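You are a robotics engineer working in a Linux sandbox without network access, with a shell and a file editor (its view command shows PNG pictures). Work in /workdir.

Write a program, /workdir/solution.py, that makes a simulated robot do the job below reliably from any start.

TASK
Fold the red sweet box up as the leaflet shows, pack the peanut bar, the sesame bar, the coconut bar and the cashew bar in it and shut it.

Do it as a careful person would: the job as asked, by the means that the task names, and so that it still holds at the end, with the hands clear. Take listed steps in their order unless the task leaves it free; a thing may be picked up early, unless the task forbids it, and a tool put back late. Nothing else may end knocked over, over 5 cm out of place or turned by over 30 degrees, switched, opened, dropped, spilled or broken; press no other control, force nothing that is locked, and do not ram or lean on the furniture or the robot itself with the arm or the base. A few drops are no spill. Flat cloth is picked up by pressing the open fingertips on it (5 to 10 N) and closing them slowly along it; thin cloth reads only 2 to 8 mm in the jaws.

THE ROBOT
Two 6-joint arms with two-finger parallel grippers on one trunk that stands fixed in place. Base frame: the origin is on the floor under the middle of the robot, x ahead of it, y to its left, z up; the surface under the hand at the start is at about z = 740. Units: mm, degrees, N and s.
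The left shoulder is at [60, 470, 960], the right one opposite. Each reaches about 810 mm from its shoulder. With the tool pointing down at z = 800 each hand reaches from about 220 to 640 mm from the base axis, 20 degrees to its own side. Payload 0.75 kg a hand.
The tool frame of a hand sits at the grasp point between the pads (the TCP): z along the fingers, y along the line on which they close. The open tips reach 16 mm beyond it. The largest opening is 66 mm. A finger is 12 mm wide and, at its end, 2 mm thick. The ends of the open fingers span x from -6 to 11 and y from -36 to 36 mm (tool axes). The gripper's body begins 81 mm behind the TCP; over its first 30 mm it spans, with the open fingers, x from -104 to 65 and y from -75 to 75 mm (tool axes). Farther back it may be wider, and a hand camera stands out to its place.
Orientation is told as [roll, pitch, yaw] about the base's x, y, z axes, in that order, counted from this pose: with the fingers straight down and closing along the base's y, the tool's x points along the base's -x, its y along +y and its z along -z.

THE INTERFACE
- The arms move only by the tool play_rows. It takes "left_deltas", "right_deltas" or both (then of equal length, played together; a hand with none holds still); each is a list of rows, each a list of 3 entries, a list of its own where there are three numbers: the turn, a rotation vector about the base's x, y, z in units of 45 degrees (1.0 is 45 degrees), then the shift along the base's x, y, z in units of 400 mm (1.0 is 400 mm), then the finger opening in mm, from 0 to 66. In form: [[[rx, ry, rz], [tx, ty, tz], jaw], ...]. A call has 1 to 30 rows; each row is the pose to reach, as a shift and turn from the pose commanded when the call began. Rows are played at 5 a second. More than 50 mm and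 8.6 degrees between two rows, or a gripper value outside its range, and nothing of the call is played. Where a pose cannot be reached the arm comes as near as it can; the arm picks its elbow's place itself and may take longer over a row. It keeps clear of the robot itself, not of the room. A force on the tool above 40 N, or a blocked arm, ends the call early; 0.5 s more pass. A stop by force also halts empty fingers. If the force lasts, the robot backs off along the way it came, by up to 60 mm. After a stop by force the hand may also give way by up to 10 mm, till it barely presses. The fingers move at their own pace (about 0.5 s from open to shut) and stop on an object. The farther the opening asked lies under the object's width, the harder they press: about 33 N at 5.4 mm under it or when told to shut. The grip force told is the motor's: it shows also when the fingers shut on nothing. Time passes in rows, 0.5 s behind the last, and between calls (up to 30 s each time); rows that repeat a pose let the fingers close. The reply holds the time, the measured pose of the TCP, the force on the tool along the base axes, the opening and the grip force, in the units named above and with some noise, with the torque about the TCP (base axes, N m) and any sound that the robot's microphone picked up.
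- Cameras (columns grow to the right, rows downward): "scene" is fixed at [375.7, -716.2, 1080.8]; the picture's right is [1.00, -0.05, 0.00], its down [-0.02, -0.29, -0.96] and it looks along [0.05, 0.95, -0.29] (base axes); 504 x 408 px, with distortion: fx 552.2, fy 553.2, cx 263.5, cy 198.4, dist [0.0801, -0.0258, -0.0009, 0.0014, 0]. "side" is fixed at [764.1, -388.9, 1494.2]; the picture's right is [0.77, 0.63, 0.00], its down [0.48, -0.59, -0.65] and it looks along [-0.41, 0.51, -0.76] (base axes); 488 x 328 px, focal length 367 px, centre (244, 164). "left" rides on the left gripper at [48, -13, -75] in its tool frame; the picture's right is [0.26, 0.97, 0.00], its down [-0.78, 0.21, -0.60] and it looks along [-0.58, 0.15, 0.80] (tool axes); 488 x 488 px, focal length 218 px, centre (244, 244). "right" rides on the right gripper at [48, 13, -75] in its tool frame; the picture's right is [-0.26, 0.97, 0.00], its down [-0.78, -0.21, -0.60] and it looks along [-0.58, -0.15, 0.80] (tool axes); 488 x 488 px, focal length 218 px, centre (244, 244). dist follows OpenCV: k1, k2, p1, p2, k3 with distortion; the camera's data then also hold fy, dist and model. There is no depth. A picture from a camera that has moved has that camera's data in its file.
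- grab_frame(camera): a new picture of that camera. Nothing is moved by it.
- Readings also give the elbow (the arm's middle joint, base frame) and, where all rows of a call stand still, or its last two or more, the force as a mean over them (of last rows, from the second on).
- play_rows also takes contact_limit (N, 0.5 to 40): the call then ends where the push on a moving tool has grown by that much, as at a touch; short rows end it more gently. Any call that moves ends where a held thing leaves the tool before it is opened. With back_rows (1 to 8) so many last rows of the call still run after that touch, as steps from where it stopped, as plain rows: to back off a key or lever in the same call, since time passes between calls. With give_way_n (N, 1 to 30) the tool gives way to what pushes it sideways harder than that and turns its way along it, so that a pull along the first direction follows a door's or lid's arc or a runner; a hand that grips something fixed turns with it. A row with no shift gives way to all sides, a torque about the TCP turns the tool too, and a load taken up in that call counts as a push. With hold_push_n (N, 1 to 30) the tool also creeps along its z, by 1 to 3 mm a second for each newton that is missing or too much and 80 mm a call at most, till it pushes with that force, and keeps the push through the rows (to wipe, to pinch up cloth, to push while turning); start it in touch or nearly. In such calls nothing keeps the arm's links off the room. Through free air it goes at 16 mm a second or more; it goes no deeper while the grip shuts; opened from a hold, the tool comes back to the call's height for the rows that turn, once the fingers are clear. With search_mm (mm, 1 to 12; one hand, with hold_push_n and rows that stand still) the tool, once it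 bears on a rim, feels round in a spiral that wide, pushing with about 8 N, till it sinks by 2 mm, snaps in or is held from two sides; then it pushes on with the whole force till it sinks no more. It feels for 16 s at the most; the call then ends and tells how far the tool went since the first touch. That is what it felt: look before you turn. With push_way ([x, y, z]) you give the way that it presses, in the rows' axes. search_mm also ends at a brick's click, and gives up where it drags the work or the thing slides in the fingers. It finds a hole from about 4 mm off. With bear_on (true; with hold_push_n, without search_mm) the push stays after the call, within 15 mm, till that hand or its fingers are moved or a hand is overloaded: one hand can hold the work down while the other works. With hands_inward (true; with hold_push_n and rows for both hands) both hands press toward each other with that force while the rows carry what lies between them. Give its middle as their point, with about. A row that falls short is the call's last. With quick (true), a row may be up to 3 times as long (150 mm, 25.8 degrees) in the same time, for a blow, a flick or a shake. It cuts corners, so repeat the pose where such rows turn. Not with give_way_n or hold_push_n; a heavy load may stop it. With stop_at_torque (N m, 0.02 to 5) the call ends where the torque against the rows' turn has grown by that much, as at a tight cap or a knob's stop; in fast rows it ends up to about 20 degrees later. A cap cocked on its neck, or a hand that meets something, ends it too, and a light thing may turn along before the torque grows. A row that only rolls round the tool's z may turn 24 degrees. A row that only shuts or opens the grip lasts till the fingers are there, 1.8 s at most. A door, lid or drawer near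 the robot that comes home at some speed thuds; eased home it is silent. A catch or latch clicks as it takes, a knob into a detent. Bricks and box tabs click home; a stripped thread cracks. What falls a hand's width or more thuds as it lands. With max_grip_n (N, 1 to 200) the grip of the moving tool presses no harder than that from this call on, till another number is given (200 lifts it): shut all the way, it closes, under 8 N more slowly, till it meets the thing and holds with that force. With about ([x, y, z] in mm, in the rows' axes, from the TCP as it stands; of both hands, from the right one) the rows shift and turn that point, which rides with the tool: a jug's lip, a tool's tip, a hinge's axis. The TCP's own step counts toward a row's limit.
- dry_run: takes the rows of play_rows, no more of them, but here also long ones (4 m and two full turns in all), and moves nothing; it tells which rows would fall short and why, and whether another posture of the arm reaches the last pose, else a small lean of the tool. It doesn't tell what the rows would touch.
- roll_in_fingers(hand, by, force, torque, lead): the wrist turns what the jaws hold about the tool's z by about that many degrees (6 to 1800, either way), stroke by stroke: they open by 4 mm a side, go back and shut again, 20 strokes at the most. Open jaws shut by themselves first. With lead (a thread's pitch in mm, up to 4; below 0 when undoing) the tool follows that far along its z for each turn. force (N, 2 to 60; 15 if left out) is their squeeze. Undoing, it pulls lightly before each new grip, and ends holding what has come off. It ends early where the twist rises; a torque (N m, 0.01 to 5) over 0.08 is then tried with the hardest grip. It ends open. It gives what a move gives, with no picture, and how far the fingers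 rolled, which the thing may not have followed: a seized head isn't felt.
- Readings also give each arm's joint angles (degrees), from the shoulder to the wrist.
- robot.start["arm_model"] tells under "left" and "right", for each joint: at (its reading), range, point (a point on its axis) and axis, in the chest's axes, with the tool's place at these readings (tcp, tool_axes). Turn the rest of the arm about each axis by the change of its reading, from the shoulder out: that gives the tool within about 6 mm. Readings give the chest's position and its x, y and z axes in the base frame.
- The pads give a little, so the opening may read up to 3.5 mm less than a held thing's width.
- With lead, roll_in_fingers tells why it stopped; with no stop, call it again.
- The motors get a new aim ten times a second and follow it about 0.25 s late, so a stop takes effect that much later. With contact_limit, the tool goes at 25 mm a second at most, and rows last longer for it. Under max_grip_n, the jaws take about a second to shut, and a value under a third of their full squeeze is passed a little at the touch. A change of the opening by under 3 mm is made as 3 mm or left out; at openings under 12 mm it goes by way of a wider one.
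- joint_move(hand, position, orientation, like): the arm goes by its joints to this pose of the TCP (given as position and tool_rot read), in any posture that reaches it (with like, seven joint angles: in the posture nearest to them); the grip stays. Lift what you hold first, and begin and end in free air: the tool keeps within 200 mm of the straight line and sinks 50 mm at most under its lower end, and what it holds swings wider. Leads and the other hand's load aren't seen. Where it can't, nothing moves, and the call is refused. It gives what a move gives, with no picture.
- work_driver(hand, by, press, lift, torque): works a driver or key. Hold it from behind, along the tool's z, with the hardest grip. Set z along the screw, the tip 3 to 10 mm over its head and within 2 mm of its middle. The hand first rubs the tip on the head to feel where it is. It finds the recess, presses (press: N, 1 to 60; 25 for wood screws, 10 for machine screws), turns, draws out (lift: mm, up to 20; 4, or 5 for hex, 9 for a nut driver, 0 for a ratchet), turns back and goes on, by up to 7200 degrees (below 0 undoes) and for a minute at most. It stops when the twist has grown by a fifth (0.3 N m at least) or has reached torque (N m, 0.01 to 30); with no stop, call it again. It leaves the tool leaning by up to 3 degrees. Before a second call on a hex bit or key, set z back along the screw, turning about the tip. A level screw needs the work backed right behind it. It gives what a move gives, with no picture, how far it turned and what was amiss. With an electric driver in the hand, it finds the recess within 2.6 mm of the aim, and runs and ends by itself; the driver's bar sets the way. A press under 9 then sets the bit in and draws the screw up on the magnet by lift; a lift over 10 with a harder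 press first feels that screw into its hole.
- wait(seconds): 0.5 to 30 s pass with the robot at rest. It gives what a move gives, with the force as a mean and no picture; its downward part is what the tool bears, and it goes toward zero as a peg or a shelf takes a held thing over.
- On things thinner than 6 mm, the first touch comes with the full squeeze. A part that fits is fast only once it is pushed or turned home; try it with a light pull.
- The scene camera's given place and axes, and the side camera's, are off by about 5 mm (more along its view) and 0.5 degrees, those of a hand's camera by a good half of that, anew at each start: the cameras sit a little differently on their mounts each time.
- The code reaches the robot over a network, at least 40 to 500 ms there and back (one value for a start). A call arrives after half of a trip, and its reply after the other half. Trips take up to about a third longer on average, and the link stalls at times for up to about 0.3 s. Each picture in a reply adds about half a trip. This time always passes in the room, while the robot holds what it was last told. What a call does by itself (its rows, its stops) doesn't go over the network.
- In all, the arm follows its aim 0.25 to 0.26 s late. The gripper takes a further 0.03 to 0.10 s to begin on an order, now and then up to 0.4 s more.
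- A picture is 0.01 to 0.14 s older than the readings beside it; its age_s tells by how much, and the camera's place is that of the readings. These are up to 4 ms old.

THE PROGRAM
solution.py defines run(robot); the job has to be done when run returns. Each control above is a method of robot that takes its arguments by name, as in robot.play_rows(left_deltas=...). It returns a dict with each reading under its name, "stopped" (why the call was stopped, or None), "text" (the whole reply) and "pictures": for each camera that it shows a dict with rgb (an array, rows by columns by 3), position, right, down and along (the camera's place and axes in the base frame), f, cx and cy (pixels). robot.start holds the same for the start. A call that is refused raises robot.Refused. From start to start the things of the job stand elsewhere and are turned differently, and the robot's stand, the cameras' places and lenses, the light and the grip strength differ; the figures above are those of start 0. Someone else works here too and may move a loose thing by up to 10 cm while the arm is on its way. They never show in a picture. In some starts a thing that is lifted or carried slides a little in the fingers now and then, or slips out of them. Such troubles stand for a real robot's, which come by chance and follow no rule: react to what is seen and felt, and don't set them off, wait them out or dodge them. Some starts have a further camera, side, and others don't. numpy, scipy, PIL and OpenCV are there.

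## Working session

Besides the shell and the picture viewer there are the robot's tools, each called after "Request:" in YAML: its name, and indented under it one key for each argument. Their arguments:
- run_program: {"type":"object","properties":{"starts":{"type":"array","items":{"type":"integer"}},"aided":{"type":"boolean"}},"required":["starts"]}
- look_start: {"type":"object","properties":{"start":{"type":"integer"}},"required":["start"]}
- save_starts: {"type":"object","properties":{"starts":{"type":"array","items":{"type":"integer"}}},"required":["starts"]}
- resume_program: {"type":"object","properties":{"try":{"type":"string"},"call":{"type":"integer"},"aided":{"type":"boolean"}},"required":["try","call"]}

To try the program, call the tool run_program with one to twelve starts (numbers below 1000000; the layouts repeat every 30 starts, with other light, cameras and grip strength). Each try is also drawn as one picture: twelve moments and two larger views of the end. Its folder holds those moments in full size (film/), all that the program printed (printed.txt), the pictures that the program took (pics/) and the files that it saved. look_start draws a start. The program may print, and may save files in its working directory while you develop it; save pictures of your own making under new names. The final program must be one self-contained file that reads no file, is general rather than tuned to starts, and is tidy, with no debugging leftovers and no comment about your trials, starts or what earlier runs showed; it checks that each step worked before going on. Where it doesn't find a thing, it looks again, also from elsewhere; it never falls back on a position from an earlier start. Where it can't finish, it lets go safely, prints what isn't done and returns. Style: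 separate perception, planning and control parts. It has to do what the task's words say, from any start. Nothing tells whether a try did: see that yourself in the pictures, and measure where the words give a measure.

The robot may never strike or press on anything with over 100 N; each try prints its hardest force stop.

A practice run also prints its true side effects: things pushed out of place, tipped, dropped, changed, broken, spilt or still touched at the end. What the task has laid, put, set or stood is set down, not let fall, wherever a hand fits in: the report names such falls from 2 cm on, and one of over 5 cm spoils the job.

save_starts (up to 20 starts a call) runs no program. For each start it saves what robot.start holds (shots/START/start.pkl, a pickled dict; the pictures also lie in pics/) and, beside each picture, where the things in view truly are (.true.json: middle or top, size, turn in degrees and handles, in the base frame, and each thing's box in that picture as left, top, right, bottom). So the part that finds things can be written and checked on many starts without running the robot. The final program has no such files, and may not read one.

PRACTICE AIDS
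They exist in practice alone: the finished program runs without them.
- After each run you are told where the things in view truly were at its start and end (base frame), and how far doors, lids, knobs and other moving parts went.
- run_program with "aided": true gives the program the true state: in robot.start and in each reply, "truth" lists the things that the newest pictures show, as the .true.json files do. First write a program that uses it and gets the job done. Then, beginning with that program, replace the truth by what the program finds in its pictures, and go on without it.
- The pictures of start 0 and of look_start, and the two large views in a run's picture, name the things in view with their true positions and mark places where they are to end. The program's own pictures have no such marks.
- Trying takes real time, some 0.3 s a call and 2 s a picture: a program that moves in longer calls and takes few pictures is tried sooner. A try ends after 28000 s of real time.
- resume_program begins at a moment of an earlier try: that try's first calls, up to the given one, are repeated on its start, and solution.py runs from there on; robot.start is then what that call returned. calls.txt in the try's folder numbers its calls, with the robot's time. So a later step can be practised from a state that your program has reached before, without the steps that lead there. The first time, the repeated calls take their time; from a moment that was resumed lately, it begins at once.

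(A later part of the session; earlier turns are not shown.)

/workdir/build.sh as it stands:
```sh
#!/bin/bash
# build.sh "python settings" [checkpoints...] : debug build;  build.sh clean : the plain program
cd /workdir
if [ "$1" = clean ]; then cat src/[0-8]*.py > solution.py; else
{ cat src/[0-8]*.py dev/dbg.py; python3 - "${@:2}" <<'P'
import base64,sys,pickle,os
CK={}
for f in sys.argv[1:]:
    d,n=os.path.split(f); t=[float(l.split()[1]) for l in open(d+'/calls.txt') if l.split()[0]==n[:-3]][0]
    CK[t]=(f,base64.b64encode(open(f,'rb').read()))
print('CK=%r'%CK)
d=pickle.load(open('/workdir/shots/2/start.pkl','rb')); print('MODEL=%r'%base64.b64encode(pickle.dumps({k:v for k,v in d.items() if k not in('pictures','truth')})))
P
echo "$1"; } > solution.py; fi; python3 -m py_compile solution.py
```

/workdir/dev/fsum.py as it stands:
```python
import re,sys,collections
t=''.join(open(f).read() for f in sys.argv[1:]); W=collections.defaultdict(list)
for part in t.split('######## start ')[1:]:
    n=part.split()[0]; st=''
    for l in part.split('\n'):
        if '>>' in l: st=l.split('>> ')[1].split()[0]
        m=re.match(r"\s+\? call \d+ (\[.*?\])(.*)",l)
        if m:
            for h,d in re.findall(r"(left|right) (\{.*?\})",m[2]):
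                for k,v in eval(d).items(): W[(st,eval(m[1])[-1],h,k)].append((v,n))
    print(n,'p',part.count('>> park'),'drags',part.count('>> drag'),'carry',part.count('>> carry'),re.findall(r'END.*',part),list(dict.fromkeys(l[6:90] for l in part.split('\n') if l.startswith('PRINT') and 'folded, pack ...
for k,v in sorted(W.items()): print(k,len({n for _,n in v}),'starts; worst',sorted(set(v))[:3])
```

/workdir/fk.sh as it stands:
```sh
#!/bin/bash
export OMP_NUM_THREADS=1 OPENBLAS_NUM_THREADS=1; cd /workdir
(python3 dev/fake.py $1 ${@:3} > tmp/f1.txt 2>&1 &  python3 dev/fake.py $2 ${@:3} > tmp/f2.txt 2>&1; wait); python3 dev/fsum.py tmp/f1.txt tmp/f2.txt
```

```bash
cd /workdir && cat dev/dbg.py; ./fk.sh 5,2,11 17,22,8
```

```text
import pickle,time,traceback,base64
np.set_printoptions(precision=1,suppress=True,linewidth=220)
def log(*a): open('out.txt','a').write(' '.join(f'{x:.1f}' if isinstance(x,float) else str(x) for x in a)+'\n')
def print(*a): log('PRINT',*a)
SHORT={'front wall':'front','wall top':'top','inner wall':'inner','back wall':'back','lid flap':'flap','left lid wing':'left wing','right lid wing':'right wing'}
def ab(n): return ''.join(w[0] for w in n.split()) if ' ' in n else n
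def swap(n): return ' '.join(OTHER.get(w,w) for w in n.split())
class D: last=None; spy=None; job=None; mirrored=False; k=0; skip=0; state=None; stop_at=None; save=True; override=None; t0=time.process_time(); verbose=True; y0=0; limit=1e9; calibrated=lambda S:None
class Stop(Exception): pass
class Spy:
    """wraps the real robot: counts calls, keeps truth, logs odd lines"""
    def __init__(s,robot,n=0): s.r=robot; s.start=robot.start; s.Refused=robot.Refused; s.n=n; s.T={}; s.t=0; s.note(robot.start); D.spy=s
    def note(s,r):
        s.t=r.get('time_s',s.t)
        for t in r.get('truth') or []:
            n=t['name'].replace('red sweet box','').strip(); n=SHORT.get(n,n) or 'box'; s.T[n]=dict(t,n=s.n)
    def __getattr__(s,k):
        def f(**a):
            if s.t>D.limit: raise Stop()
            try: r=getattr(s.r,k)(**a)
            except s.Refused as e: s.n+=1; log('  !refused',s.n,str(e)[:200]); raise
            s.n+=1; s.note(r)
            ex=[l[:110] for l in r['text'].split('\n') if l and not l.startswith(('time_s','left_','right_','chest','left joints allow','right joints allow','taken','stops so far'))]
            if r['stopped'] and 'left the tool' in r['stopped'] and not any('ound' in l for l in ex): log('  !slip',s.n)
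            elif ex or r['stopped']: log('  !call',s.n,(r['stopped'] or '')[:90],[l for l in ex if not l.startswith('stopped in')])
            return r
        return f
def truth(since=None):
    """angles, box (x,y,yaw), bars, in the program's frame, from replies since this call"""
    s=D.spy; since=s.n if since is None else since; m=-1 if D.mirrored else 1; T={n:t for n,t in s.T.items() if t['n']>=since}
    A={(swap(n) if D.mirrored else n):t['now'] for n,t in T.items() if n in PANELS and 'now' in t}
    b=T.get('box'); box=b and (b['centre'][0],m*b['centre'][1],m*wrap(b['yaw']+90),b.get('tilt'))
    return A,box,{n:(t['centre'][0],m*t['centre'][1],t['centre'][2],m*t['yaw'],t.get('tilt')) for n,t in T.items() if n in HUES}
def tr(since=None):
    A,b,_=truth(since); return ' '.join(f'{ab(n)}:{A[n]:.0f}' for n in PANELS if abs(A.get(n,0))>0.7)+(f' box({b[0]:.0f},{b[1]:.0f},{b[2]:.0f})'+(f' TILT{b[3]}' if b[3] else '') if b else '')
def compare(S,since,tag):
    A,b,bars=truth(since); B=S.box; s=''
    for n in list(PANELS)[1:]:
        if abs(B[n])>2 or abs(A.get(n,0))>2:
            e=B[n]-A[n] if n in A else 0
            if n in ('top','inner') and 'top' in A and 'inner' in A: e=(B['curl']-A['top']-A['inner'])*(n=='inner')
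            s+=f' {ab(n)}:{B[n]:.0f}'+(f'/{A[n]:.0f}'+'!'*int(abs(e)>6) if n in A else '')
    s+=f' box({B.p[0]:.0f},{B.p[1]:.0f},{B.yaw:.0f})'+(f'/({b[0]:.0f},{b[1]:.0f},{b[2]:.0f})' if b else '')
    for n,bar in S.bars.items():
        if n in bars:
            t=bars[n]; e=np.hypot(bar.p[0]-t[0],bar.p[1]-t[1]); a=wrap(bar.yaw-t[3],180)
            if e>6 or abs(a)>8 or t[4]: s+=f' {n[:4]}!{e:.0f}mm,{a:.0f}deg,tilt{t[4]}'
    s+=''.join(f' {n[:4]}?' for n in HUES if n not in S.seen)
    log(D.spy.n,tag,s)
    if D.override:
        for n,a in A.items():
            if n!='base' and abs(B[n]-a)>D.override and not (n in('top','inner') and abs(B['curl']-A.get('top',B['top'])-A.get('inner',B['inner']))<D.override): S.world.expect(n,a,1); log('   override',n)
def show(rig,tag=''):
    s=''; B=rig.world.box
    for h in HANDS:
        g=rig.goal(h); p=rig.pose(h,g.point)
        if h in rig.holds and not (g.push[2]<-15 and g.jaw==0 and np.linalg.norm(p.at-g.at)<4): s+=f" {h[0]}{np.int32(B.local(p.at))} e{np.int32(np.round((p.at-g.at)@B.R))} p{np.int32(g.push@B.R)} f{np.int32(rig.arms[h].force@B.R)} g{rig.arms[h].gap:.0f}"
    if D.verbose: log('   ',D.spy.n,tag,s,tr())
def around(cls,name):
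    def deco(f):
        old=getattr(cls,name)
        def g(self,*a,**k): return f(lambda:old(self,*a,**k),self,*a,**k)
        g.__name__=name; setattr(cls,name,g)
    return deco
def plain(o):
    if isinstance(o,(Pose,Bar,Chain,Arm,World,Station,Box)): return ('@',type(o).__name__,plain(o.__dict__))
    if isinstance(o,dict): return {k:plain(v) for k,v in o.items()}
    if isinstance(o,list): return [plain(v) for v in o]
    return o
def unplain(o):
    if isinstance(o,tuple) and len(o)==3 and isinstance(o[0],str) and o[0]=='@':
        C=globals()[o[1]]; x=Bar(0,0,0,o[2]['yaw'],o[2].get('pitch',0),o[2].get('roll',0)) if C is Bar else C.__new__(C); x.__dict__.update(unplain(o[2])); return x
    if isinstance(o,dict): return {k:unplain(v) for k,v in o.items()}
    if isinstance(o,list): return [unplain(v) for v in o]
    return o
def checkpoint(job):
    S=job.skills; r=S.rig
    if D.save: pickle.dump(plain(dict(n=D.spy.n,k=D.k,y0=D.y0,mirrored=D.mirrored,job={k:v for k,v in job.__dict__.items() if k!='skills'},skills={k:v for k,v in S.__dict__.items() if k not in('rig','world')},rig={k:v for k,v in r.__dict__.items() if k not in('robot','reply')})),open(f'{D.spy.n}.ck','wb'))
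def apply_state(job,d):
    d=unplain(pickle.loads(d)); job.__dict__.update(d['job']); job.skills.__dict__.update(d['skills']); job.skills.rig.__dict__.update(d['rig']); job.skills.world=job.skills.rig.world
@around(Job,'__init__')
def _(go,job,robot): D.mirrored=isinstance(robot,Mirror); go(); D.job=job; log('mirrored',D.mirrored)
def stage(go,job,name):
    if name==D.last:
        if D.k<D.skip: return
        log('=== again'); return go()
    D.k+=1; D.last=name
    if D.k<D.skip: return
    if D.k==D.skip: apply_state(job,D.state)
    if D.stop_at and D.k>=D.stop_at: checkpoint(job); raise Stop()
    log(f'=== {D.k} {name} n={D.spy.n} t={D.spy.t:.0f} cpu={time.process_time()-D.t0:.0f}'); return go()
@around(Job,'achieve')
def _(go,job,least,action,*a,**k): return stage(go,job,action.__name__+' '+' '.join(map(str,a)))
@around(Job,'pack')
def _(go,job): return stage(go,job,'pack')
@around(Job,'attempt')
def _(go,job,action,*a):
    if action.__name__ in('look','survey'): return go()
    checkpoint(job); log(D.spy.n,'>>',action.__name__,*[x for x in a if isinstance(x,(str,int)) or np.size(x)==3]); return go()
@around(Moves,'get_bearings')
def _(go,S):
    if D.skip: return
    go(); D.y0=S.box.p[1]; compare(S,0,'bearings'); log('  errors',S.world.x[:6],S.world.x[18:24]); D.calibrated(S)
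@around(Moves,'look')
def _(go,S,creases=(),thorough=False):
    n=D.spy.n+1; go(); compare(S,n,f'look{"+"*thorough} m{D.matches}')
@around(Moves,'survey')
def _(go,S,views=None):
    go(); log(D.spy.n,'survey',{n[:4]:(int(b.p[0]),int(b.p[1]),int(b.p[2]),int(b.yaw)) for n,b in S.bars.items()})
    if any(b.fallen for b in S.bars.values()):
        bar_report(S,'fallen',{n:b for n,b in S.bars.items() if b.fallen and n==D.name})
    if D.save: pickle.dump(S.cluttered,open(f'clutter{D.spy.n}.pkl','wb'))
@around(World,'update')
def _(go,W,views,names):
    if D.save: pickle.dump(dict(n=D.spy.n,ids=[v.id for v in views],names=names,x=W.x,cov=W.cov),open('updates.pkl','ab'))
    D.matches=go(); return D.matches
D.snap=()
def snap(S):
    if any(f.name in D.snap for f in traceback.extract_stack()):
        for c in ('scene',*HANDS): S.rig.view(c)
@around(Rig,'call')
def _(go,rig,control,**a):
    ok=go()
    if D.save: pickle.dump(dict(n=D.spy.n,stopped=rig.reply['stopped'],hands=[h for h in HANDS if h+'_deltas' in a],holds=list(rig.holds),arms={h:dict(q=x.q,force=x.force,torque=x.torque,command=x.command,offset=x.offset,gap=x.gap,grip=x.grip) for h,x in rig.arms.items()}),open('calls.pkl','ab'))
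    return ok
D.trace=()
@around(Rig,'move')
def _(go,rig,*a,**k):
    go(); st=[f.name for f in traceback.extract_stack()]
    if any(n in D.trace for n in st) and not {'look','way','travel'}&set(st):
        for c in D.cams: rig.view(c)
        show(rig,'move')
D.cams=('scene','left','right')
@around(Moves,'dwell')
def _(go,S,seconds=7): go(); show(S.rig,'dwell')
@around(Moves,'drive_hands')
def _(go,S,*a,**k):
    n=D.spy.n; f=go(); n=D.spy.n-n
    if any(x.name in D.snap for x in traceback.extract_stack()):
        for c in D.cams: S.rig.view(c)
    show(S.rig,f'drive{n}'); return f
@around(Moves,'follow')
def _(go,S,*a,**k):
    go()
    if D.verbose>1: show(S.rig,'follow'); snap(S)
D.drops=[]
@around(Rig,'_play')
def _(go,rig,rows,free,options):
    h=next(iter(rows)); w=rows[h]; st=[f.name for f in traceback.extract_stack()]
    if D.drops and free and w[-1].load is not None and 'bring' in st and 'lay_down' not in st and len(w)>2 and (D.drops[0] is None or D.drops[0][0]<1 or rig.world.box.local(w[-1].at)[0]>-60):
        d=D.drops.pop(0)
        if d:
            share,spin,shift=d; k=max(1,int(share*len(w))); p=w[k-1]; spin=p.R@vec(*spin); p2=p.turned(p.at,vec(*spin)).shifted(vec(*shift))
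            if ease(rig.world,h,[p2],D.job.skills.room())<3: spin=-spin; p2=p.turned(p.at,vec(*spin)).shifted(vec(*shift))
            while np.abs(spin).max()>3 and ease(rig.world,h,[p2],D.job.skills.room())<3: spin=.85*vec(*spin); p2=p.turned(p.at,spin).shifted(vec(*shift))
            w[k:]=[p.toward(p2,x) for x in np.linspace(0,1,8)]+[p2.but(jaw=46)]*4+[p2.but(jaw=0)]*4
            log('  DROP at',p2.at,'box',rig.world.box.local(p2.at),spin); go(); rig.reply['stopped']='left the tool'; return False
    return go()
def bar_report(S,tag,bars):
    T=truth(0)[2]
    log('  ',tag,*[f"{n[:4]} {np.int32(b.p+BAR_MIDDLE)} y{b.yaw:.0f} p{b.pitch:.0f} r{b.roll:.0f} / {np.int32(T[n][:3])} y{T[n][3]:.0f} t{T[n][4]}" for n,b in bars.items() if n in T])
@around(Skills,'hover')
def _(go,S,name,goal):
    D.name=name; g,b=go()
    if b.fallen: bar_report(S,f'{D.spy.n} hover {g.hand} open {g.opening}',{name:b})
    return g,b
D.views=0
@around(Rig,'view')
def _(go,rig,name,picture=None):
    v=go(); v.id=D.views; D.views+=1
    if D.save and D.job: pickle.dump(dict(id=v.id,name=name,pic=dict(rgb=np.ascontiguousarray(v.rgb),position=v.told_eye,right=v.told_R[:,0],down=v.told_R[:,1],along=v.told_R[:,2],f=v.focal[0],fy=v.focal[1],cx=v.centre[0]+.5,cy=v.centre[1]+.5,dist=v.dist),q=v.q,gap=v.gap,x=rig.world.x,cov=rig.world.cov,T=truth(),n=D.spy.n,qs={h:(a.q,a.gap) for h,a in rig.arms.items()},bars=plain(D.job.skills.bars),chains={h:a.chain.__dict__ for h,a in rig.arms.items()}),open('views.pkl','ab'))
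    return v
def check_rows(rig,rows,free):
    W=rig.world; B=W.box; msg=''; bars=[b.outline() for b in D.job.skills.bars.values()]; tree=cKDTree(np.vstack(bars+[BALL]))
    for h,ps in rows.items():
        q=rig.arms[h].q; worst={}; q4=999; o=OTHER[h]
        for k,p in enumerate(ps):
            q,miss=W.joints(h,p.tcp,p.R,q); q4=min(q4,abs(q[4]))
            if k%2 and k!=len(ps)-1: continue
            P=p.outline()
            d={'stand':np.maximum(P[:,0]-STAND_FRONT,P[:,2]-STAND_TOP).min()-8,'table':P[-len(GRIPPER):,2].min()-TABLE-10,'hand':cKDTree((rows[o][k] if o in rows else rig.goal(o)).outline()).query(P,distance_upper_bound=80)[0].min()-15,'leaflet':np.maximum(612+0.55*(P[:,2]-TABLE)-P[:,0],abs(P[:,1]-D.y0)-190).min()}
            if p.jaw!=52 and p.load is None and abs(p.jaw-BAR[1]-7)>.1 and not any(f.name=='move_bar' for f in traceback.extract_stack(limit=7)): d['bar']=tree.query(P,distance_upper_bound=30)[0].min()-5
            if free and k>2: d.update({n:x+1.4 for n,x in zip(PANELS,B.distances(P))})
            for n,x in d.items(): worst[n]=min(worst.get(n,1e9),x)
            m=np.minimum(q-W.chains[h].limits[0],W.chains[h].limits[1]-q); j=f'limit{m.argmin()}'; worst[j]=min(worst.get(j,1e9),m.min()-4)
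        bad={ab(n):round(float(x)) for n,x in worst.items() if x<-.5}
        if q4<12: bad['q4']=round(q4)
        if bad: msg+=f' {h} {bad}'
    if msg: log('   ? call',D.spy.n+1,[f.name for f in traceback.extract_stack() if f.name in vars(Folds) or f.name in vars(Moves) or f.name in vars(Skills)][-2:],msg)
_run=run
def run(robot):
    try:
        if CK and robot.start['time_s']>1:
            t=min(CK,key=lambda t:abs(t-robot.start['time_s'])); log('resumed at',robot.start['time_s'],'with',CK[t][0],t)
            D.state=base64.b64decode(CK[t][1]); d=pickle.loads(D.state); D.skip=d['k']; robot=Spy(robot,d['n'])
            robot.start={**pickle.loads(base64.b64decode(MODEL)),**robot.start}; D.y0=d.get('y0',0)
            job=Job(Mirror(robot) if d['mirrored'] else robot); apply_state(job,D.state); job.run(); log('DONE')
        else: _run(Spy(robot))
    except Stop: log('STOPPED as planned')
    except Trouble as t: log('TROUBLE',t)
    except Exception: log(''.join(traceback.format_exc().splitlines(True)[-12:]))
    log(f'END n={D.spy.n} t={D.spy.t:.0f} cpu={time.process_time()-D.t0:.0f}')
5 p 3 drags 1 carry 2 ['END n=623 t=1342 cpu=29'] [] 
2 p 2 drags 1 carry 2 ['END n=607 t=1320 cpu=26'] [] 
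11 p 2 drags 1 carry 2 ['END n=607 t=1317 cpu=27'] [] 
17 p 3 drags 1 carry 2 ['END n=624 t=1343 cpu=29'] [] 
22 p 3 drags 1 carry 2 ['END n=624 t=1341 cpu=29'] [] 
8 p 2 drags 2 carry 2 ['END n=625 t=1352 cpu=26'] [] 
('lock_front', 'approach', 'left', 'hand') 6 starts; worst [(-2, '11'), (-2, '17'), (-2, '2')]
('lock_front', 'leave', 'left', 'hand') 6 starts; worst [(-13, '11'), (-13, '17'), (-13, '2')]
('move_bar', 'lay_down', 'left', 'bar') 3 starts; worst [(-4, '5'), (-4, '8'), (-3, '11')]
('move_bar', 'lay_down', 'right', 'bar') 3 starts; worst [(-4, '17'), (-4, '2'), (-4, '22')]
('move_bar', 'move_bar', 'left', 'bar') 6 starts; worst [(-4, '11'), (-4, '17'), (-4, '2')]
('move_bar', 'move_bar', 'right', 'bar') 6 starts; worst [(-4, '11'), (-4, '17'), (-4, '2')]
('move_bar', 'move_bar', 'right', 'stand') 1 starts; worst [(-1, '11')]
('move_bar', 'travel', 'right', 'stand') 1 starts; worst [(-1, '11')]
('park', 'move_bar', 'left', 'bar') 6 starts; worst [(-4, '11'), (-4, '17'), (-4, '2')]
('park', 'move_bar', 'right', 'bar') 4 starts; worst [(-4, '17'), (-4, '2'), (-4, '22')]
```

```bash
cd /workdir && tail -2 solution.py | cut -c1-400; grep -v "follow\|survey {" runs/061_start35/out.txt | cut -c1-220 | tail -40; cat src/40_planning.py
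```

```text
MODEL=b'gASVDA0AAAAAAAB9lCiMB3N0b3BwZWSUTowEdGV4dJRYmQIAAHRpbWVfczogMC4wCmxlZnRfcG9zaXRpb246IFsyNzkuMSwgNzIuOCwgMTA2Ni4xXQpsZWZ0X3Rvb2xfcm90OiBbMC44LCAwLjUsIC0wLjJdCmxlZnRfZm9yY2U6IFstMC4xLCAwLjcsIDAuOF0KbGVmdF90b3JxdWU6IFswLjAyLCAtMC4wNCwgMC4wMV0KbGVmdF9maW5nZXJfZ2FwOiA2NS45CmxlZnRfZ3JpcHBlcl9mb3JjZTogMC4xCmxlZnRfam9pbnQgYW5nbGVzOiBbNjEuMSwgMjAuNCwgMC4wLCA2MC45LCAwLjAsIDk5LjcsIDYwLjhdCmxlZnRfZWxi
D.override=0; D.verbose=2; D.limit=3600; D.drops=[(1,(0,0,0),(35,0,10)),(1,(0,0,0),(0,50,15)),None,(1,(0,20,25),(0,0,15)),(1,(60,0,0),(25,0,25)),None,(1,(0,0,25),(15,0,10)),(.6,(75,0,0),(0,30,20)),None,(1,(0,0,0),(8,0,0)),None]
PRINT Trouble in carry: a pose was out of reach
764 look m423  front:88/89 top:82/89 inner:93/90 back:29/36! lid:20/11! flap:62/61 ls:97 lfe:92 lbe:85/84 lw:102/97 rs:92/91 rfe:90 rbe:86/86 rw:98/97 box(296,38,-82)/(293,37,-82) pean!7mm,-6deg,tilt90
764 >> carry [340. -10. -83.]
  !call 765  ["left hand out of reach, approached as far as the arm can: row 17 (row 17: the arm would meet the robot's body;"]
PRINT Trouble in carry: a pose was out of reach
771 look m437  front:88/89 top:81/89 inner:94/90 back:29/36! lid:20/11! flap:61/61 ls:97 lfe:92 lbe:85 lw:102/97 rs:93/91 rfe:90/90 rbe:86/86 rw:98/97 box(296,38,-82)/(293,37,-82) pean!7mm,-5deg,tilt90
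771 >> carry [340. -10. -83.]
  !call 772  ["left hand out of reach, approached as far as the arm can: row 17 (row 17: the arm would meet the robot's body;"]
PRINT Trouble in carry: a pose was out of reach
778 look m442  front:88/89 top:81/89 inner:94/90 back:28/36! lid:21/11! flap:61/61 ls:97 lfe:92 lbe:84 lw:102/97 rs:93/91 rfe:90/90 rbe:86/86 rw:98/97 box(296,38,-82)/(293,37,-82) pean!6mm,-6deg,tilt90
778 >> carry [340. -10. -83.]
  !call 779  ["left hand out of reach, approached as far as the arm can: row 17 (row 17: the arm would meet the robot's body;"]
PRINT Trouble in carry: a pose was out of reach
785 look m431  front:89/89 top:81/89 inner:94/90 back:28/36! lid:21/11! flap:62/61 ls:97 lfe:92 lbe:85 lw:103/97 rs:93/91 rfe:90/90 rbe:86/86 rw:98/97 box(296,38,-82)/(293,37,-82) pean!6mm,-6deg,tilt90
785 >> carry [340. -10. -83.]
  !call 786  ["left hand out of reach, approached as far as the arm can: row 17 (row 17: the arm would meet the robot's body;"]
PRINT Trouble in carry: a pose was out of reach
792 look m428  front:89/89 top:80/89 inner:94/90 back:28/36! lid:21/11! flap:62/61 ls:97 lfe:92 lbe:85 lw:103/97 rs:93/91 rfe:90/90 rbe:86/86 rw:98/97 box(296,38,-82)/(293,37,-82) pean!7mm,-6deg,tilt90
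792 >> carry [340. -10. -83.]
  !call 793  ["left hand out of reach, approached as far as the arm can: row 17 (row 17: the arm would meet the robot's body;"]
PRINT Trouble in carry: a pose was out of reach
799 look m448  front:89/89 top:80/89 inner:94/90 back:28/36! lid:21/11! flap:61/61 ls:97 lfe:92 lbe:85 lw:103/97 rs:93/91 rfe:90/90 rbe:86/86 rw:98/97 box(296,38,-82)/(293,37,-82) pean!7mm,-6deg,tilt90
799 >> carry [340. -10. -83.]
  !call 800  ["left hand out of reach, approached as far as the arm can: row 17 (row 17: the arm would meet the robot's body;"]
PRINT Trouble in carry: a pose was out of reach
806 look m433  front:88/89 top:79/89 inner:94/90! back:28/36! lid:21/11! flap:61/61 ls:96 lfe:92 lbe:85 lw:103/97 rs:93/91 rfe:90/90 rbe:86/86 rw:98/97 box(296,38,-82)/(293,37,-82) pean!7mm,-7deg,tilt90
806 >> carry [340. -10. -83.]
  !call 807  ["left hand out of reach, approached as far as the arm can: row 17 (row 17: the arm would meet the robot's body;"]
PRINT Trouble in carry: a pose was out of reach
813 look m441  front:88/89 top:79/89 inner:94/90! back:28/36! lid:21/11! flap:61/61 ls:97 lfe:92 lbe:84 lw:103/97 rs:93/91 rfe:90/90 rbe:86/86 rw:98/97 box(296,38,-82)/(293,37,-82) pean!7mm,-6deg,tilt90
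813 >> carry [340. -10. -83.]
  !call 814  ["left hand out of reach, approached as far as the arm can: row 17 (row 17: the arm would meet the robot's body;"]
PRINT Trouble in carry: a pose was out of reach
820 look m456  front:88/89 top:79/89 inner:94/90! back:30/36! lid:19/11! flap:62/61 ls:96 lfe:92 lbe:84 lw:103/97 rs:93/91 rfe:90/90 rbe:86/86 rw:99/97 box(295,38,-82)/(293,37,-82) pean!6mm,-5deg,tilt90
820 >> carry [340. -10. -83.]
  !call 821  ["left hand out of reach, approached as far as the arm can: row 17 (row 17: the arm would meet the robot's body;"]
PRINT Trouble in carry: a pose was out of reach
827 look m440  front:88/89 top:78/89 inner:94/90! back:29/36! lid:19/11! flap:62/61 ls:96 lfe:92 lbe:84 lw:103/97 rs:93/91 rfe:90/90 rbe:86/86 rw:99/97 box(296,38,-82)/(293,37,-82) pean!6mm,-5deg,tilt90
TROUBLE the box cannot be brought to a place where it can be folded
END n=827 t=1610 cpu=57
# ====================================================================== planning

class Room:
    """What a hand has to keep clear of: the table, the robot's stand, the box and a cloud of further points."""

    def __init__(self, box, points):
        self.box, self.cloud = box, cKDTree(points)

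    def clearance(self, points):
        stand = np.maximum(points[:, 0] - STAND_FRONT, points[:, 2] - STAND_TOP).min()
        shoulder = np.linalg.norm(np.abs(points[:, :2]) - SHOULDER, axis=1).min() - SHOULDER_RADIUS
        return min(points[:, 2].min() - TABLE, stand, shoulder, self.box.distances(points).min(),
                   self.cloud.query(points, distance_upper_bound=40)[0].min() - 3)


def posture(world, hand, pose):
    """Joint readings for a pose with the wrist bent the usual way, or None if it is out of reach."""
    offset = pose.tcp - 200 * pose.R[:, 2] - world.chains[hand].points[1]
    waist = -SIGN[hand] * np.arctan2(offset[1], offset[0]) / DEG
    if np.linalg.norm(offset) < 615:
        for forearm in (0, 70, -70):
            for roll in (0, 120, -120):
                q, miss = world.joints(hand, pose.tcp, pose.R, vec(waist, 30, 85, forearm, 60, roll))
                if miss < 1 and q[4] > 5 and abs(q[3]) < 150:
                    return q
    return None


def ease(world, hand, poses, room):
    """The least margin, in degrees or mm, that the joints and the gripper's body have along these poses."""
    q, least, (low, high) = posture(world, hand, poses[0]), np.inf, world.chains[hand].limits
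    if q is None:
        return -np.inf
    for pose in poses:
        q, miss = world.joints(hand, pose.tcp, pose.R, q)
        least = min(least, (q - low).min() - 20 * miss, (high - q).min(), q[4] - 10,
                    room.clearance(GRIPPER @ pose.R.T + pose.tcp))
    return least


def apart(pose, other):
    return cKDTree(pose.outline()).query(other.outline(), distance_upper_bound=100)[0].min()


def by_joints(world, hand, stops):
    """Waypoints through these stops with the joints turning evenly, or None; the roll counts at the ends only."""
    joints, end = [posture(world, hand, stop) for stop in stops], stops[-1]
    if any(q is None for q in joints):
        return None
    joints, way = np.array(joints), [stops[0]]
    joints[:, 5] = np.linspace(joints[0, 5], joints[-1, 5], len(joints))
    for a, b in zip(joints, joints[1:]):
        for q in np.linspace(a, b, 2 + int(np.max(np.abs(b - a) * vec(3, 3, 3, 1, 1, 1)) / 15))[1:]:
            p, R = world.tool(hand, q)
            way.append(end.but(at=p + R @ end.point, R=R))
    return way


def route(world, hand, start, end, room):
    """Waypoints that keep clear of everything: up as far as needed, across or round, and down."""
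    spare = [room.clearance(pose.outline()) for pose in (start, end)]

    def shortfall(pose):
        wanted = min(15, *(gap - 3 + 0.1 * pose.off(other) for gap, other in zip(spare, (start, end))))
        return max(0, wanted - room.clearance(pose.outline()))

    def stops(height, detour):
        a, b = (pose.shifted(max(0, TABLE + height - pose.at[2]) * UP) for pose in (start, end))
        if detour == "aside":
            return [a, a.toward(b, 0.5).shifted(vec(0, SIGN[hand] * 110, 0)), b]
        if detour == "near":
            return [a, *(a.toward(b, share).but(at=vec(STAND_FRONT + 58, *pose.at[1:]))
                         for share, pose in ((0.33, a), (0.67, b))), b]
        return [a, b]

    best = (np.inf, np.inf, None)
    for height, detour in ((0, ""), (45, ""), (70, ""), (70, "near"), (110, ""), (110, "aside"), (160, ""),
                           (160, "aside"), (190, ""), (230, ""), (230, "aside")):
        way = by_joints(world, hand, stops(height, detour))
        if way:
            checked = way + [p.toward(top, share) for p, top in ((start, way[0]), (end, way[-1])) for share in (0.3, 0.65)]
            lacks = vec(*map(shortfall, checked))
            if not lacks.any():
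                return way + [end]
            best = min(best, (lacks @ lacks, lacks.max(), way + [end]), key=lambda option: option[0])
    if best[1] > 13:
        raise Trouble(f"the {hand} hand finds no free way to {np.round(end.at)}")
    return best[2]


def vantage(box, hand, second=False):
    """A pose, clear of the work, from which the hand's camera sees the box; the second is from the robot's side."""
    s, rim = SIGN[hand], box.rim() - box.p
    high = rim[rim[:, 2] > 60]
    y, z = np.max(s * high[:, 1] + 90, initial=205), np.max(high[:, 2] + 40, initial=150)
    if second:
        return Pose((285, box.p[1] + s * (y - 85), TABLE + z), leaning(35, s * 175), 66)
    return Pose((np.clip(box.p[0] - 20, 330, 400), box.p[1] + s * y, TABLE + z), leaning(30, s * 90), 66)


def slide_path(box, place):
    """The box on its way to a place (x, y, yaw), keeping off the leaflet as it turns."""
    start, limit, path = box.state[[0, 1, 5]], max(LEAFLET_FOOT, box.rim()[:, 0].max()), []
    change = np.r_[place[:2] - start[:2], wrap(place[2] - start[2])]
    for share in np.linspace(0, 1, 2 + int(max(np.linalg.norm(change[:2]) / 15, abs(change[2]) / 6)))[1:]:
        x, y, yaw = start + share * change
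        path.append(box.moved(x - max(0, box.moved(x, y, yaw).rim()[:, 0].max() - limit), y, yaw))
    return path


def outermost_spot(path, side):
    """Where (u, v) to press on the blank to drag it along this path, as far to the left (+1) or right (-1) as may be.

    Small panels are chosen, as the table's friction on a large one would resist the turning.
    """
    def worth(spot):
        points = [(step.at(*spot), step.p) for step in path]
        return min(side * (at[1] - middle[1]) - 2 * max(0, abs(at[0] - 380) - 100) for at, middle in points)

    spots = (0, 124), (-84, 121), (82, 121), (-129, 0), (-129, 70), (165, 111), (234, 0), (234, 60)
    return max(((u, s * v) for u, v in spots for s in (1, -1)), key=worth)


def patch(u0, u1, v0, v1):
    return lattice(*(np.linspace(a, b, 2 + int((b - a) / 15)) for a, b in ((u0, u1), (v0, v1))), 0).reshape(-1, 3)


class Station:
    """A place (x, y, yaw) where both arms reach well for some of the steps, and the table needed there."""

    def __init__(self, place, leeway, angles, body, *hands):
        self.place, self.leeway = vec(*place), vec(*leeway)
        self.box = FLAT.folded(angles).moved(*place)
        rim = self.box.local(self.box.rim())
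        self.footprint = np.vstack([rim[rim[:, 2] < 25][::2], patch(*body)])
        self.hands = np.vstack([patch(*strip) for strip in (body, *hands)])

    def holds(self, box):
        return (np.abs(wrap(box.state[[0, 1, 5]] - self.place, vec(1e4, 1e4, 360))) <= self.leeway).all()


def stations(box):
    """For the sides and ears; for the front and back walls; for the lid and the packing."""
    sides = {hand + part: 85 for hand in HANDS for part in (" side", " front ear", " back ear")}
    walls = {**sides, "front": 90, "top": 90, "inner": 90, "back": 45}
    return [Station((338, np.clip(box.p[1], -42, 0), 0), (12, 16, 7), {}, (-140, 240, -85, 85), (-25, 25, -200, 200)),
            Station((376, 25, -83), (10, 10, 5), sides, (-140, 240, -85, 85), (-210, -148, -25, 60), (251, 305, -65, -5)),
            Station((340, -10, -83), (18, 24, 9), walls, (-60, 90, -100, 100))]


def work_area(box, stations):
    """Points (x, y) on the table that the box and the hands need, on the way to these stations and at them."""
    points = []
    for station in stations:
        points += [station.footprint @ step.R.T + step.p for step in (box, *slide_path(box, station.place))]
        box = station.box
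        points.append(station.hands @ box.R.T + box.p)
    return np.vstack(points)[:, :2]


def parking_spots(bar, taken, margins):
    """Various places for a bar that keep these margins from the clouds (x, y) that are taken, the nearest first."""
    spots = np.mgrid[232:570:8, -480:480:8, 0:180:30].reshape(3, -1).T.astype(float)
    own = lattice(np.linspace(-41, 41, 7), (-17, 0, 17), 0).reshape(-1, 3)
    c, s = cosd(spots[:, 2:]), sind(spots[:, 2:])
    points = spots[:, None, :2] + np.stack([c * own[:, 0] - s * own[:, 1], s * own[:, 0] + c * own[:, 1]], -1)
    cost, found = np.linalg.norm(spots[:, :2] - bar.p[:2], axis=1), {}
    for cloud, margin in zip(taken, margins):
        gap = cKDTree(cloud).query(points, distance_upper_bound=margin)[0].min(1)
        cost += np.where(gap < 0.55 * margin, np.inf, 12 * np.maximum(0, margin - gap))
    for x, y, yaw in spots[np.argsort(cost)[:np.isfinite(cost).sum()]]:
        found.setdefault((x // 40, y // 40, yaw // 90), Bar(x, y, TABLE, yaw))
    return list(found.values())


def free_slot(taken):
    """How far to the left the next bar goes: the outer places first, and clear of the places that are taken."""
    usual = (62, -62, 21, -21)[len(taken)]
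    return max(range(-64, 65), key=lambda v: min([41] + [abs(v - other) for other in taken]) - 0.02 * abs(v - usual))


def slot(box, v):
    """A bar that lies in the box from front to back, so far to the left."""
    return Bar(*box.at(1.6, v, CARD), box.yaw)


class Grasp:
    """A way for one hand to take a bar across its width and to lay it down again."""

    HEIGHT = 7.0

    def __init__(self, hand, opening, yaw=0, lean=0, cant=0, end_for_end=0):
        self.hand, self.opening, self.axes, self.cant = hand, opening, leaning(lean, 0, yaw), cant
        self.end_for_end = turn((0, 0, end_for_end))

    def taking(self, bar):
        lift = self.HEIGHT + self.opening / 4 * abs(sind(self.cant))
        return Pose(bar.p + lift * UP, bar.R @ turn((self.cant, 0, 0)) @ self.axes, self.opening)

    def holding(self, bar):
        return self._laden(bar, self.taking(bar).R)

    def laying(self, bar):
        return self._laden(bar, bar.R @ self.end_for_end @ self.axes)

    def _laden(self, bar, R):
        pose = Pose(bar.p + self.HEIGHT * UP, R)
        return pose.but(load=(bar.outline() - pose.tcp) @ R)


def finger_room(bar, room):
    """By how much more than a bar's width, up to 18 mm, the fingertips can be opened beside it."""
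    spare = 0
    for wider in (2, 7, 12, 18):
        if room.clearance(Grasp(None, bar.width + wider).taking(bar).fingertips()) < 0:
            break
        spare = wider
    return spare


def best_grasp(world, hand, bar, goal, room, least=3.0, tried=()):
    """The grasp with most room to spare at both ends, or None; one that takes the bar as was tried counts less."""
    def margin(pose):
        body = GRIPPER @ pose.R.T + pose.tcp
        leaflet = (LEAFLET_FOOT + 0.55 * (body[:, 2] - TABLE) - body[:, 0]).min()
        spare = min(20, ease(world, hand, [pose, pose.shifted(60 * UP)], room))
        return -np.inf if spare < least else spare + 0.1 * min(0, leaflet - 15)

    options = []
    opening = bar.width + max(7, finger_room(bar, room))
    for cants, leans in (((0,), (0, 12, -12)), ((0, 10, -10), (0, 12, -12, 24, -24))):
        for yaw in (0, 180):
            for lean in leans:
                takes = {cant: Grasp(hand, opening, yaw, lean, cant).taking(bar) for cant in cants}
                takes = {cant: margin(pose) - 12 * sum(pose.off(old) < 16 for old in tried)
                         for cant, pose in takes.items()}
                cant = max(cants, key=lambda c: takes[c] - 0.5 * abs(c))
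                for way in (0, 180) if takes[cant] > -np.inf else ():
                    grasp = Grasp(hand, opening, yaw, lean, cant, way)
                    poses = grasp.taking(bar), grasp.laying(goal)
                    worth = takes[cant] + margin(poses[1]) - 0.2 * abs(lean) - 0.5 * abs(cant)
                    if worth > -np.inf:
                        roll = np.subtract(*(posture(world, hand, pose)[5] for pose in poses))
                        options.append((worth - 0.03 * abs(roll), grasp))
        if any(worth > 28 for worth, _ in options):
            break
    return max(options, key=lambda option: option[0], default=(0, None))[1]


def choose_grasp(world, bar, goal, room, least=3.0, tried=()):
    """A grasp by the nearer hand, else by the other one, else None."""
    far = {hand: max(np.linalg.norm((end.p - world.chains[hand].points[1])[:2]) for end in (bar, goal)) for hand in HANDS}
    hands = sorted((hand for hand in HANDS if far[hand] < 655), key=far.get)
    return next(filter(None, (best_grasp(world, hand, bar, goal, room, least, tried) for hand in hands)), None)


def on_panel(box, panel, u, v, w, R, **details):
    """A pose that rides on a panel; its place and axes are given as the blank lies flat."""
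    return Pose(box.at(u, v, w, panel), box.axes[INDEX[panel]] @ R, **details)


def pad(side, jaw):
    """The inner corner of the fingertip on this side (+1 or -1) of the tool's y."""
    return vec(TIP_X, side * jaw / 2, TIP_Z)


def angles(start, end, step=8.0):
    return np.linspace(start, end, 2 + int(abs(end - start) / step))[1:]


def tool_axes(y, z, like):
    """Tool axes with the fingers along z and closing along y, of the two the one nearer to like."""
    y = y * np.sign(y @ like)
    return np.column_stack([np.cross(y, z), y, z])


def scooping(box, panel, edge, outward, angle, depth, force):
    """An open hand leaning outward whose lower fingertip lies under the panel, so deep past its edge."""
    box = box.folded({panel: angle})
    slope = max(angle, 45)
    R = tool_axes(unit(outward - UP), unit(-outward - UP), vec(0, 1, 0))
    at = box.at(*edge, 0, panel) - depth * (outward * cosd(slope) + UP * sind(slope))
    return Pose(at, R, 66, pad(np.sign(R[:, 1] @ outward), 66), force * box.axes[INDEX[panel]][:, 2])


def straddling(box, side, angle):
    """A hand that points down along a wing's crease, with a fingertip on the outer faces of the lid and the wing."""
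    s, wing, lid = SIGN[side], side + " wing", box.axes[INDEX["lid"]]
    box = box.folded({wing: angle})
    a, crease, b = box.at(183, s * 72, 0, "lid"), box.at(183, s * 97.1, 0, "lid"), box.at(183, s * 122, 0, wing)
    R, gap = tool_axes(unit(b - a), -lid[:, 0], lid[:, 2]), np.linalg.norm(b - a)
    corner = vec(10 * np.sign(R[:, 0] @ (a + b - 2 * crease)), 0, 0)
    return Pose(b, R, gap, pad(np.sign(R[:, 1] @ (b - a)), gap) + corner)


def hooking(box, at, toward, tilt, jaw, upper=False, push=(0, 0, 0)):
    """A hand leaning to the box's front (toward 180) or back (0), with its lower or upper fingertip at a point."""
    R = box.R @ leaning(tilt, toward, 90)
    lower = np.sign(R[:, 1] @ box.R[:, 0]) * cosd(toward)
    return Pose(at, R, jaw, pad(-lower if upper else lower, jaw), push)
```

```bash
cd /workdir && ./build.sh "D.override=0; D.verbose=2; D.limit=3600; D.drops=[(1,(0,0,0),(35,0,10)),(1,(0,0,0),(0,50,15)),None,(1,(0,20,25),(0,0,15)),(1,(60,0,0),(25,0,25)),None,(1,(0,0,25),(15,0,10)),(.6,(75,0,0),(0,30,20)),None,(1,(0,0,0),(8,0,0)),None]" runs/058_start35/535.ck
```

```text
(no output)
```

Request:
resume_program:
  try: "058_start35"
  call: 535
  aided: true

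```text
start 35: the program ran to its end; ended at 2340 s after 691 calls; force stops 8, the hardest at 50 N; side effects: bar peanut was dropped, not set down; peanut bar was let fall 5 cm into its place; coconut bar was let fall 4 cm into its place; cashew bar was let fall 4 cm into its place; picture: runs/062_start35/film.png
truly, at the start (base frame, mm): red sweet box middle [342.0, 26.0, 741.0], turned -118.0 degrees; peanut bar middle [287.0, 240.0, 748.0], turned -145.0 degrees; red sweet box inside top [343.0, 25.0, 743.0], turned -118.0 degrees; sesame bar middle [533.0, 224.0, 748.0], turned 130.0 degrees; coconut bar middle [378.0, -285.0, 748.0], turned -30.0 degrees; cashew bar middle [479.0, -199.0, 748.0], turned -173.0 degrees; red sweet box right back ear middle [356.0, -121.0, 741.0], turned to 0.0 degrees (shut 90.0, open 0.0); red sweet box right side middle [284.0, -82.0, 741.0], turned to 0.0 degrees (shut 90.0, open 0.0); red sweet box right lid wing middle [433.0, -151.0, 741.0], turned to 0.0 degrees (shut 90.0, open 0.0); red sweet box back wall middle [415.0, -14.0, 741.0], turned to -0.0 degrees (shut 90.0, open 0.0); red sweet box right front ear middle [209.0, -41.0, 741.0], turned to -0.0 degrees (shut 90.0, open 0.0); red sweet box lid middle [484.0, -51.0, 741.0], turned to -0.0 degrees (shut 90.0, open 0.0); red sweet box left front ear middle [325.0, 174.0, 741.0], turned to -0.0 degrees (shut 90.0, open 0.0); red sweet box front wall middle [269.0, 66.0, 741.0], turned to -0.0 degrees (shut 90.0, open 0.0); red sweet box left side middle [400.0, 133.0, 741.0], turned to 0.0 degrees (shut 90.0, open 0.0); red sweet box wall top middle [248.0, 77.0, 741.0], turned to -0.0 degrees (shut 90.0, open 0.0)
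truly, at the end (base frame, mm): red sweet box middle [338.0, -7.0, 741.0], turned -10.0 degrees; peanut bar middle [395.0, 1.0, 760.0], turned -127.0 degrees; red sweet box inside top [338.0, -5.0, 743.0], turned -10.0 degrees; sesame bar middle [276.0, 21.0, 751.0], turned 79.0 degrees; coconut bar middle [319.0, 0.0, 751.0], turned -89.0 degrees; cashew bar middle [422.0, -32.0, 760.0], turned -101.0 degrees; red sweet box lid flap middle [354.0, 79.0, 895.0], turned to 66.9 degrees (shut 90.0, open 0.0); red sweet box lid middle [355.0, 87.0, 831.0], turned to 33.4 degrees (shut 90.0, open 0.0); red sweet box left lid wing middle [259.0, 89.0, 835.0], turned to 96.4 degrees (shut 90.0, open 0.0); red sweet box right lid wing middle [448.0, 55.0, 835.0], turned to 90.6 degrees (shut 90.0, open 0.0); red sweet box wall top middle [327.0, -65.0, 782.0], turned to 91.6 degrees (shut 90.0, open 0.0); red sweet box back wall middle [352.0, 68.0, 757.0], turned to 50.6 degrees (shut 90.0, open 0.0); red sweet box front wall middle [327.0, -68.0, 762.0], turned to 89.3 degrees (shut 90.0, open 0.0); red sweet box left back ear middle [273.0, 66.0, 761.0], turned to 88.0 degrees (shut 90.0, open 0.0); red sweet box inner wall middle [328.0, -61.0, 762.0], turned to 87.5 degrees (shut 90.0, open 0.0); red sweet box right back ear middle [425.0, 39.0, 761.0], turned to 87.9 degrees (shut 90.0, open 0.0)
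truly, parts that move: red sweet box right back ear turns from 90 (shut) to 0 (open) degrees: 0 at the start, 0 to 95.2 on the way, 87.9 at the end; red sweet box right side turns from 90 (shut) to 0 (open) degrees: 0 at the start, 0 to 91.9 on the way, 91.6 at the end; red sweet box right lid wing turns from 90 (shut) to 0 (open) degrees: 0 at the start, 0 to 97.3 on the way, 90.6 at the end; red sweet box back wall turns from 90 (shut) to 0 (open) degrees: -0 at the start, -0 to 91 on the way, 50.6 at the end; red sweet box right front ear turns from 90 (shut) to 0 (open) degrees: -0 at the start, -0 to 89.5 on the way, 89.5 at the end; red sweet box lid turns from 90 (shut) to 0 (open) degrees: -0 at the start, -0 to 60.9 on the way, 33.4 at the end; red sweet box left front ear turns from 90 (shut) to 0 (open) degrees: -0 at the start, -0 to 89.5 on the way, 89.5 at the end; red sweet box front wall turns from 90 (shut) to 0 (open) degrees: -0 at the start, -0 to 90.7 on the way, 89.3 at the end
```

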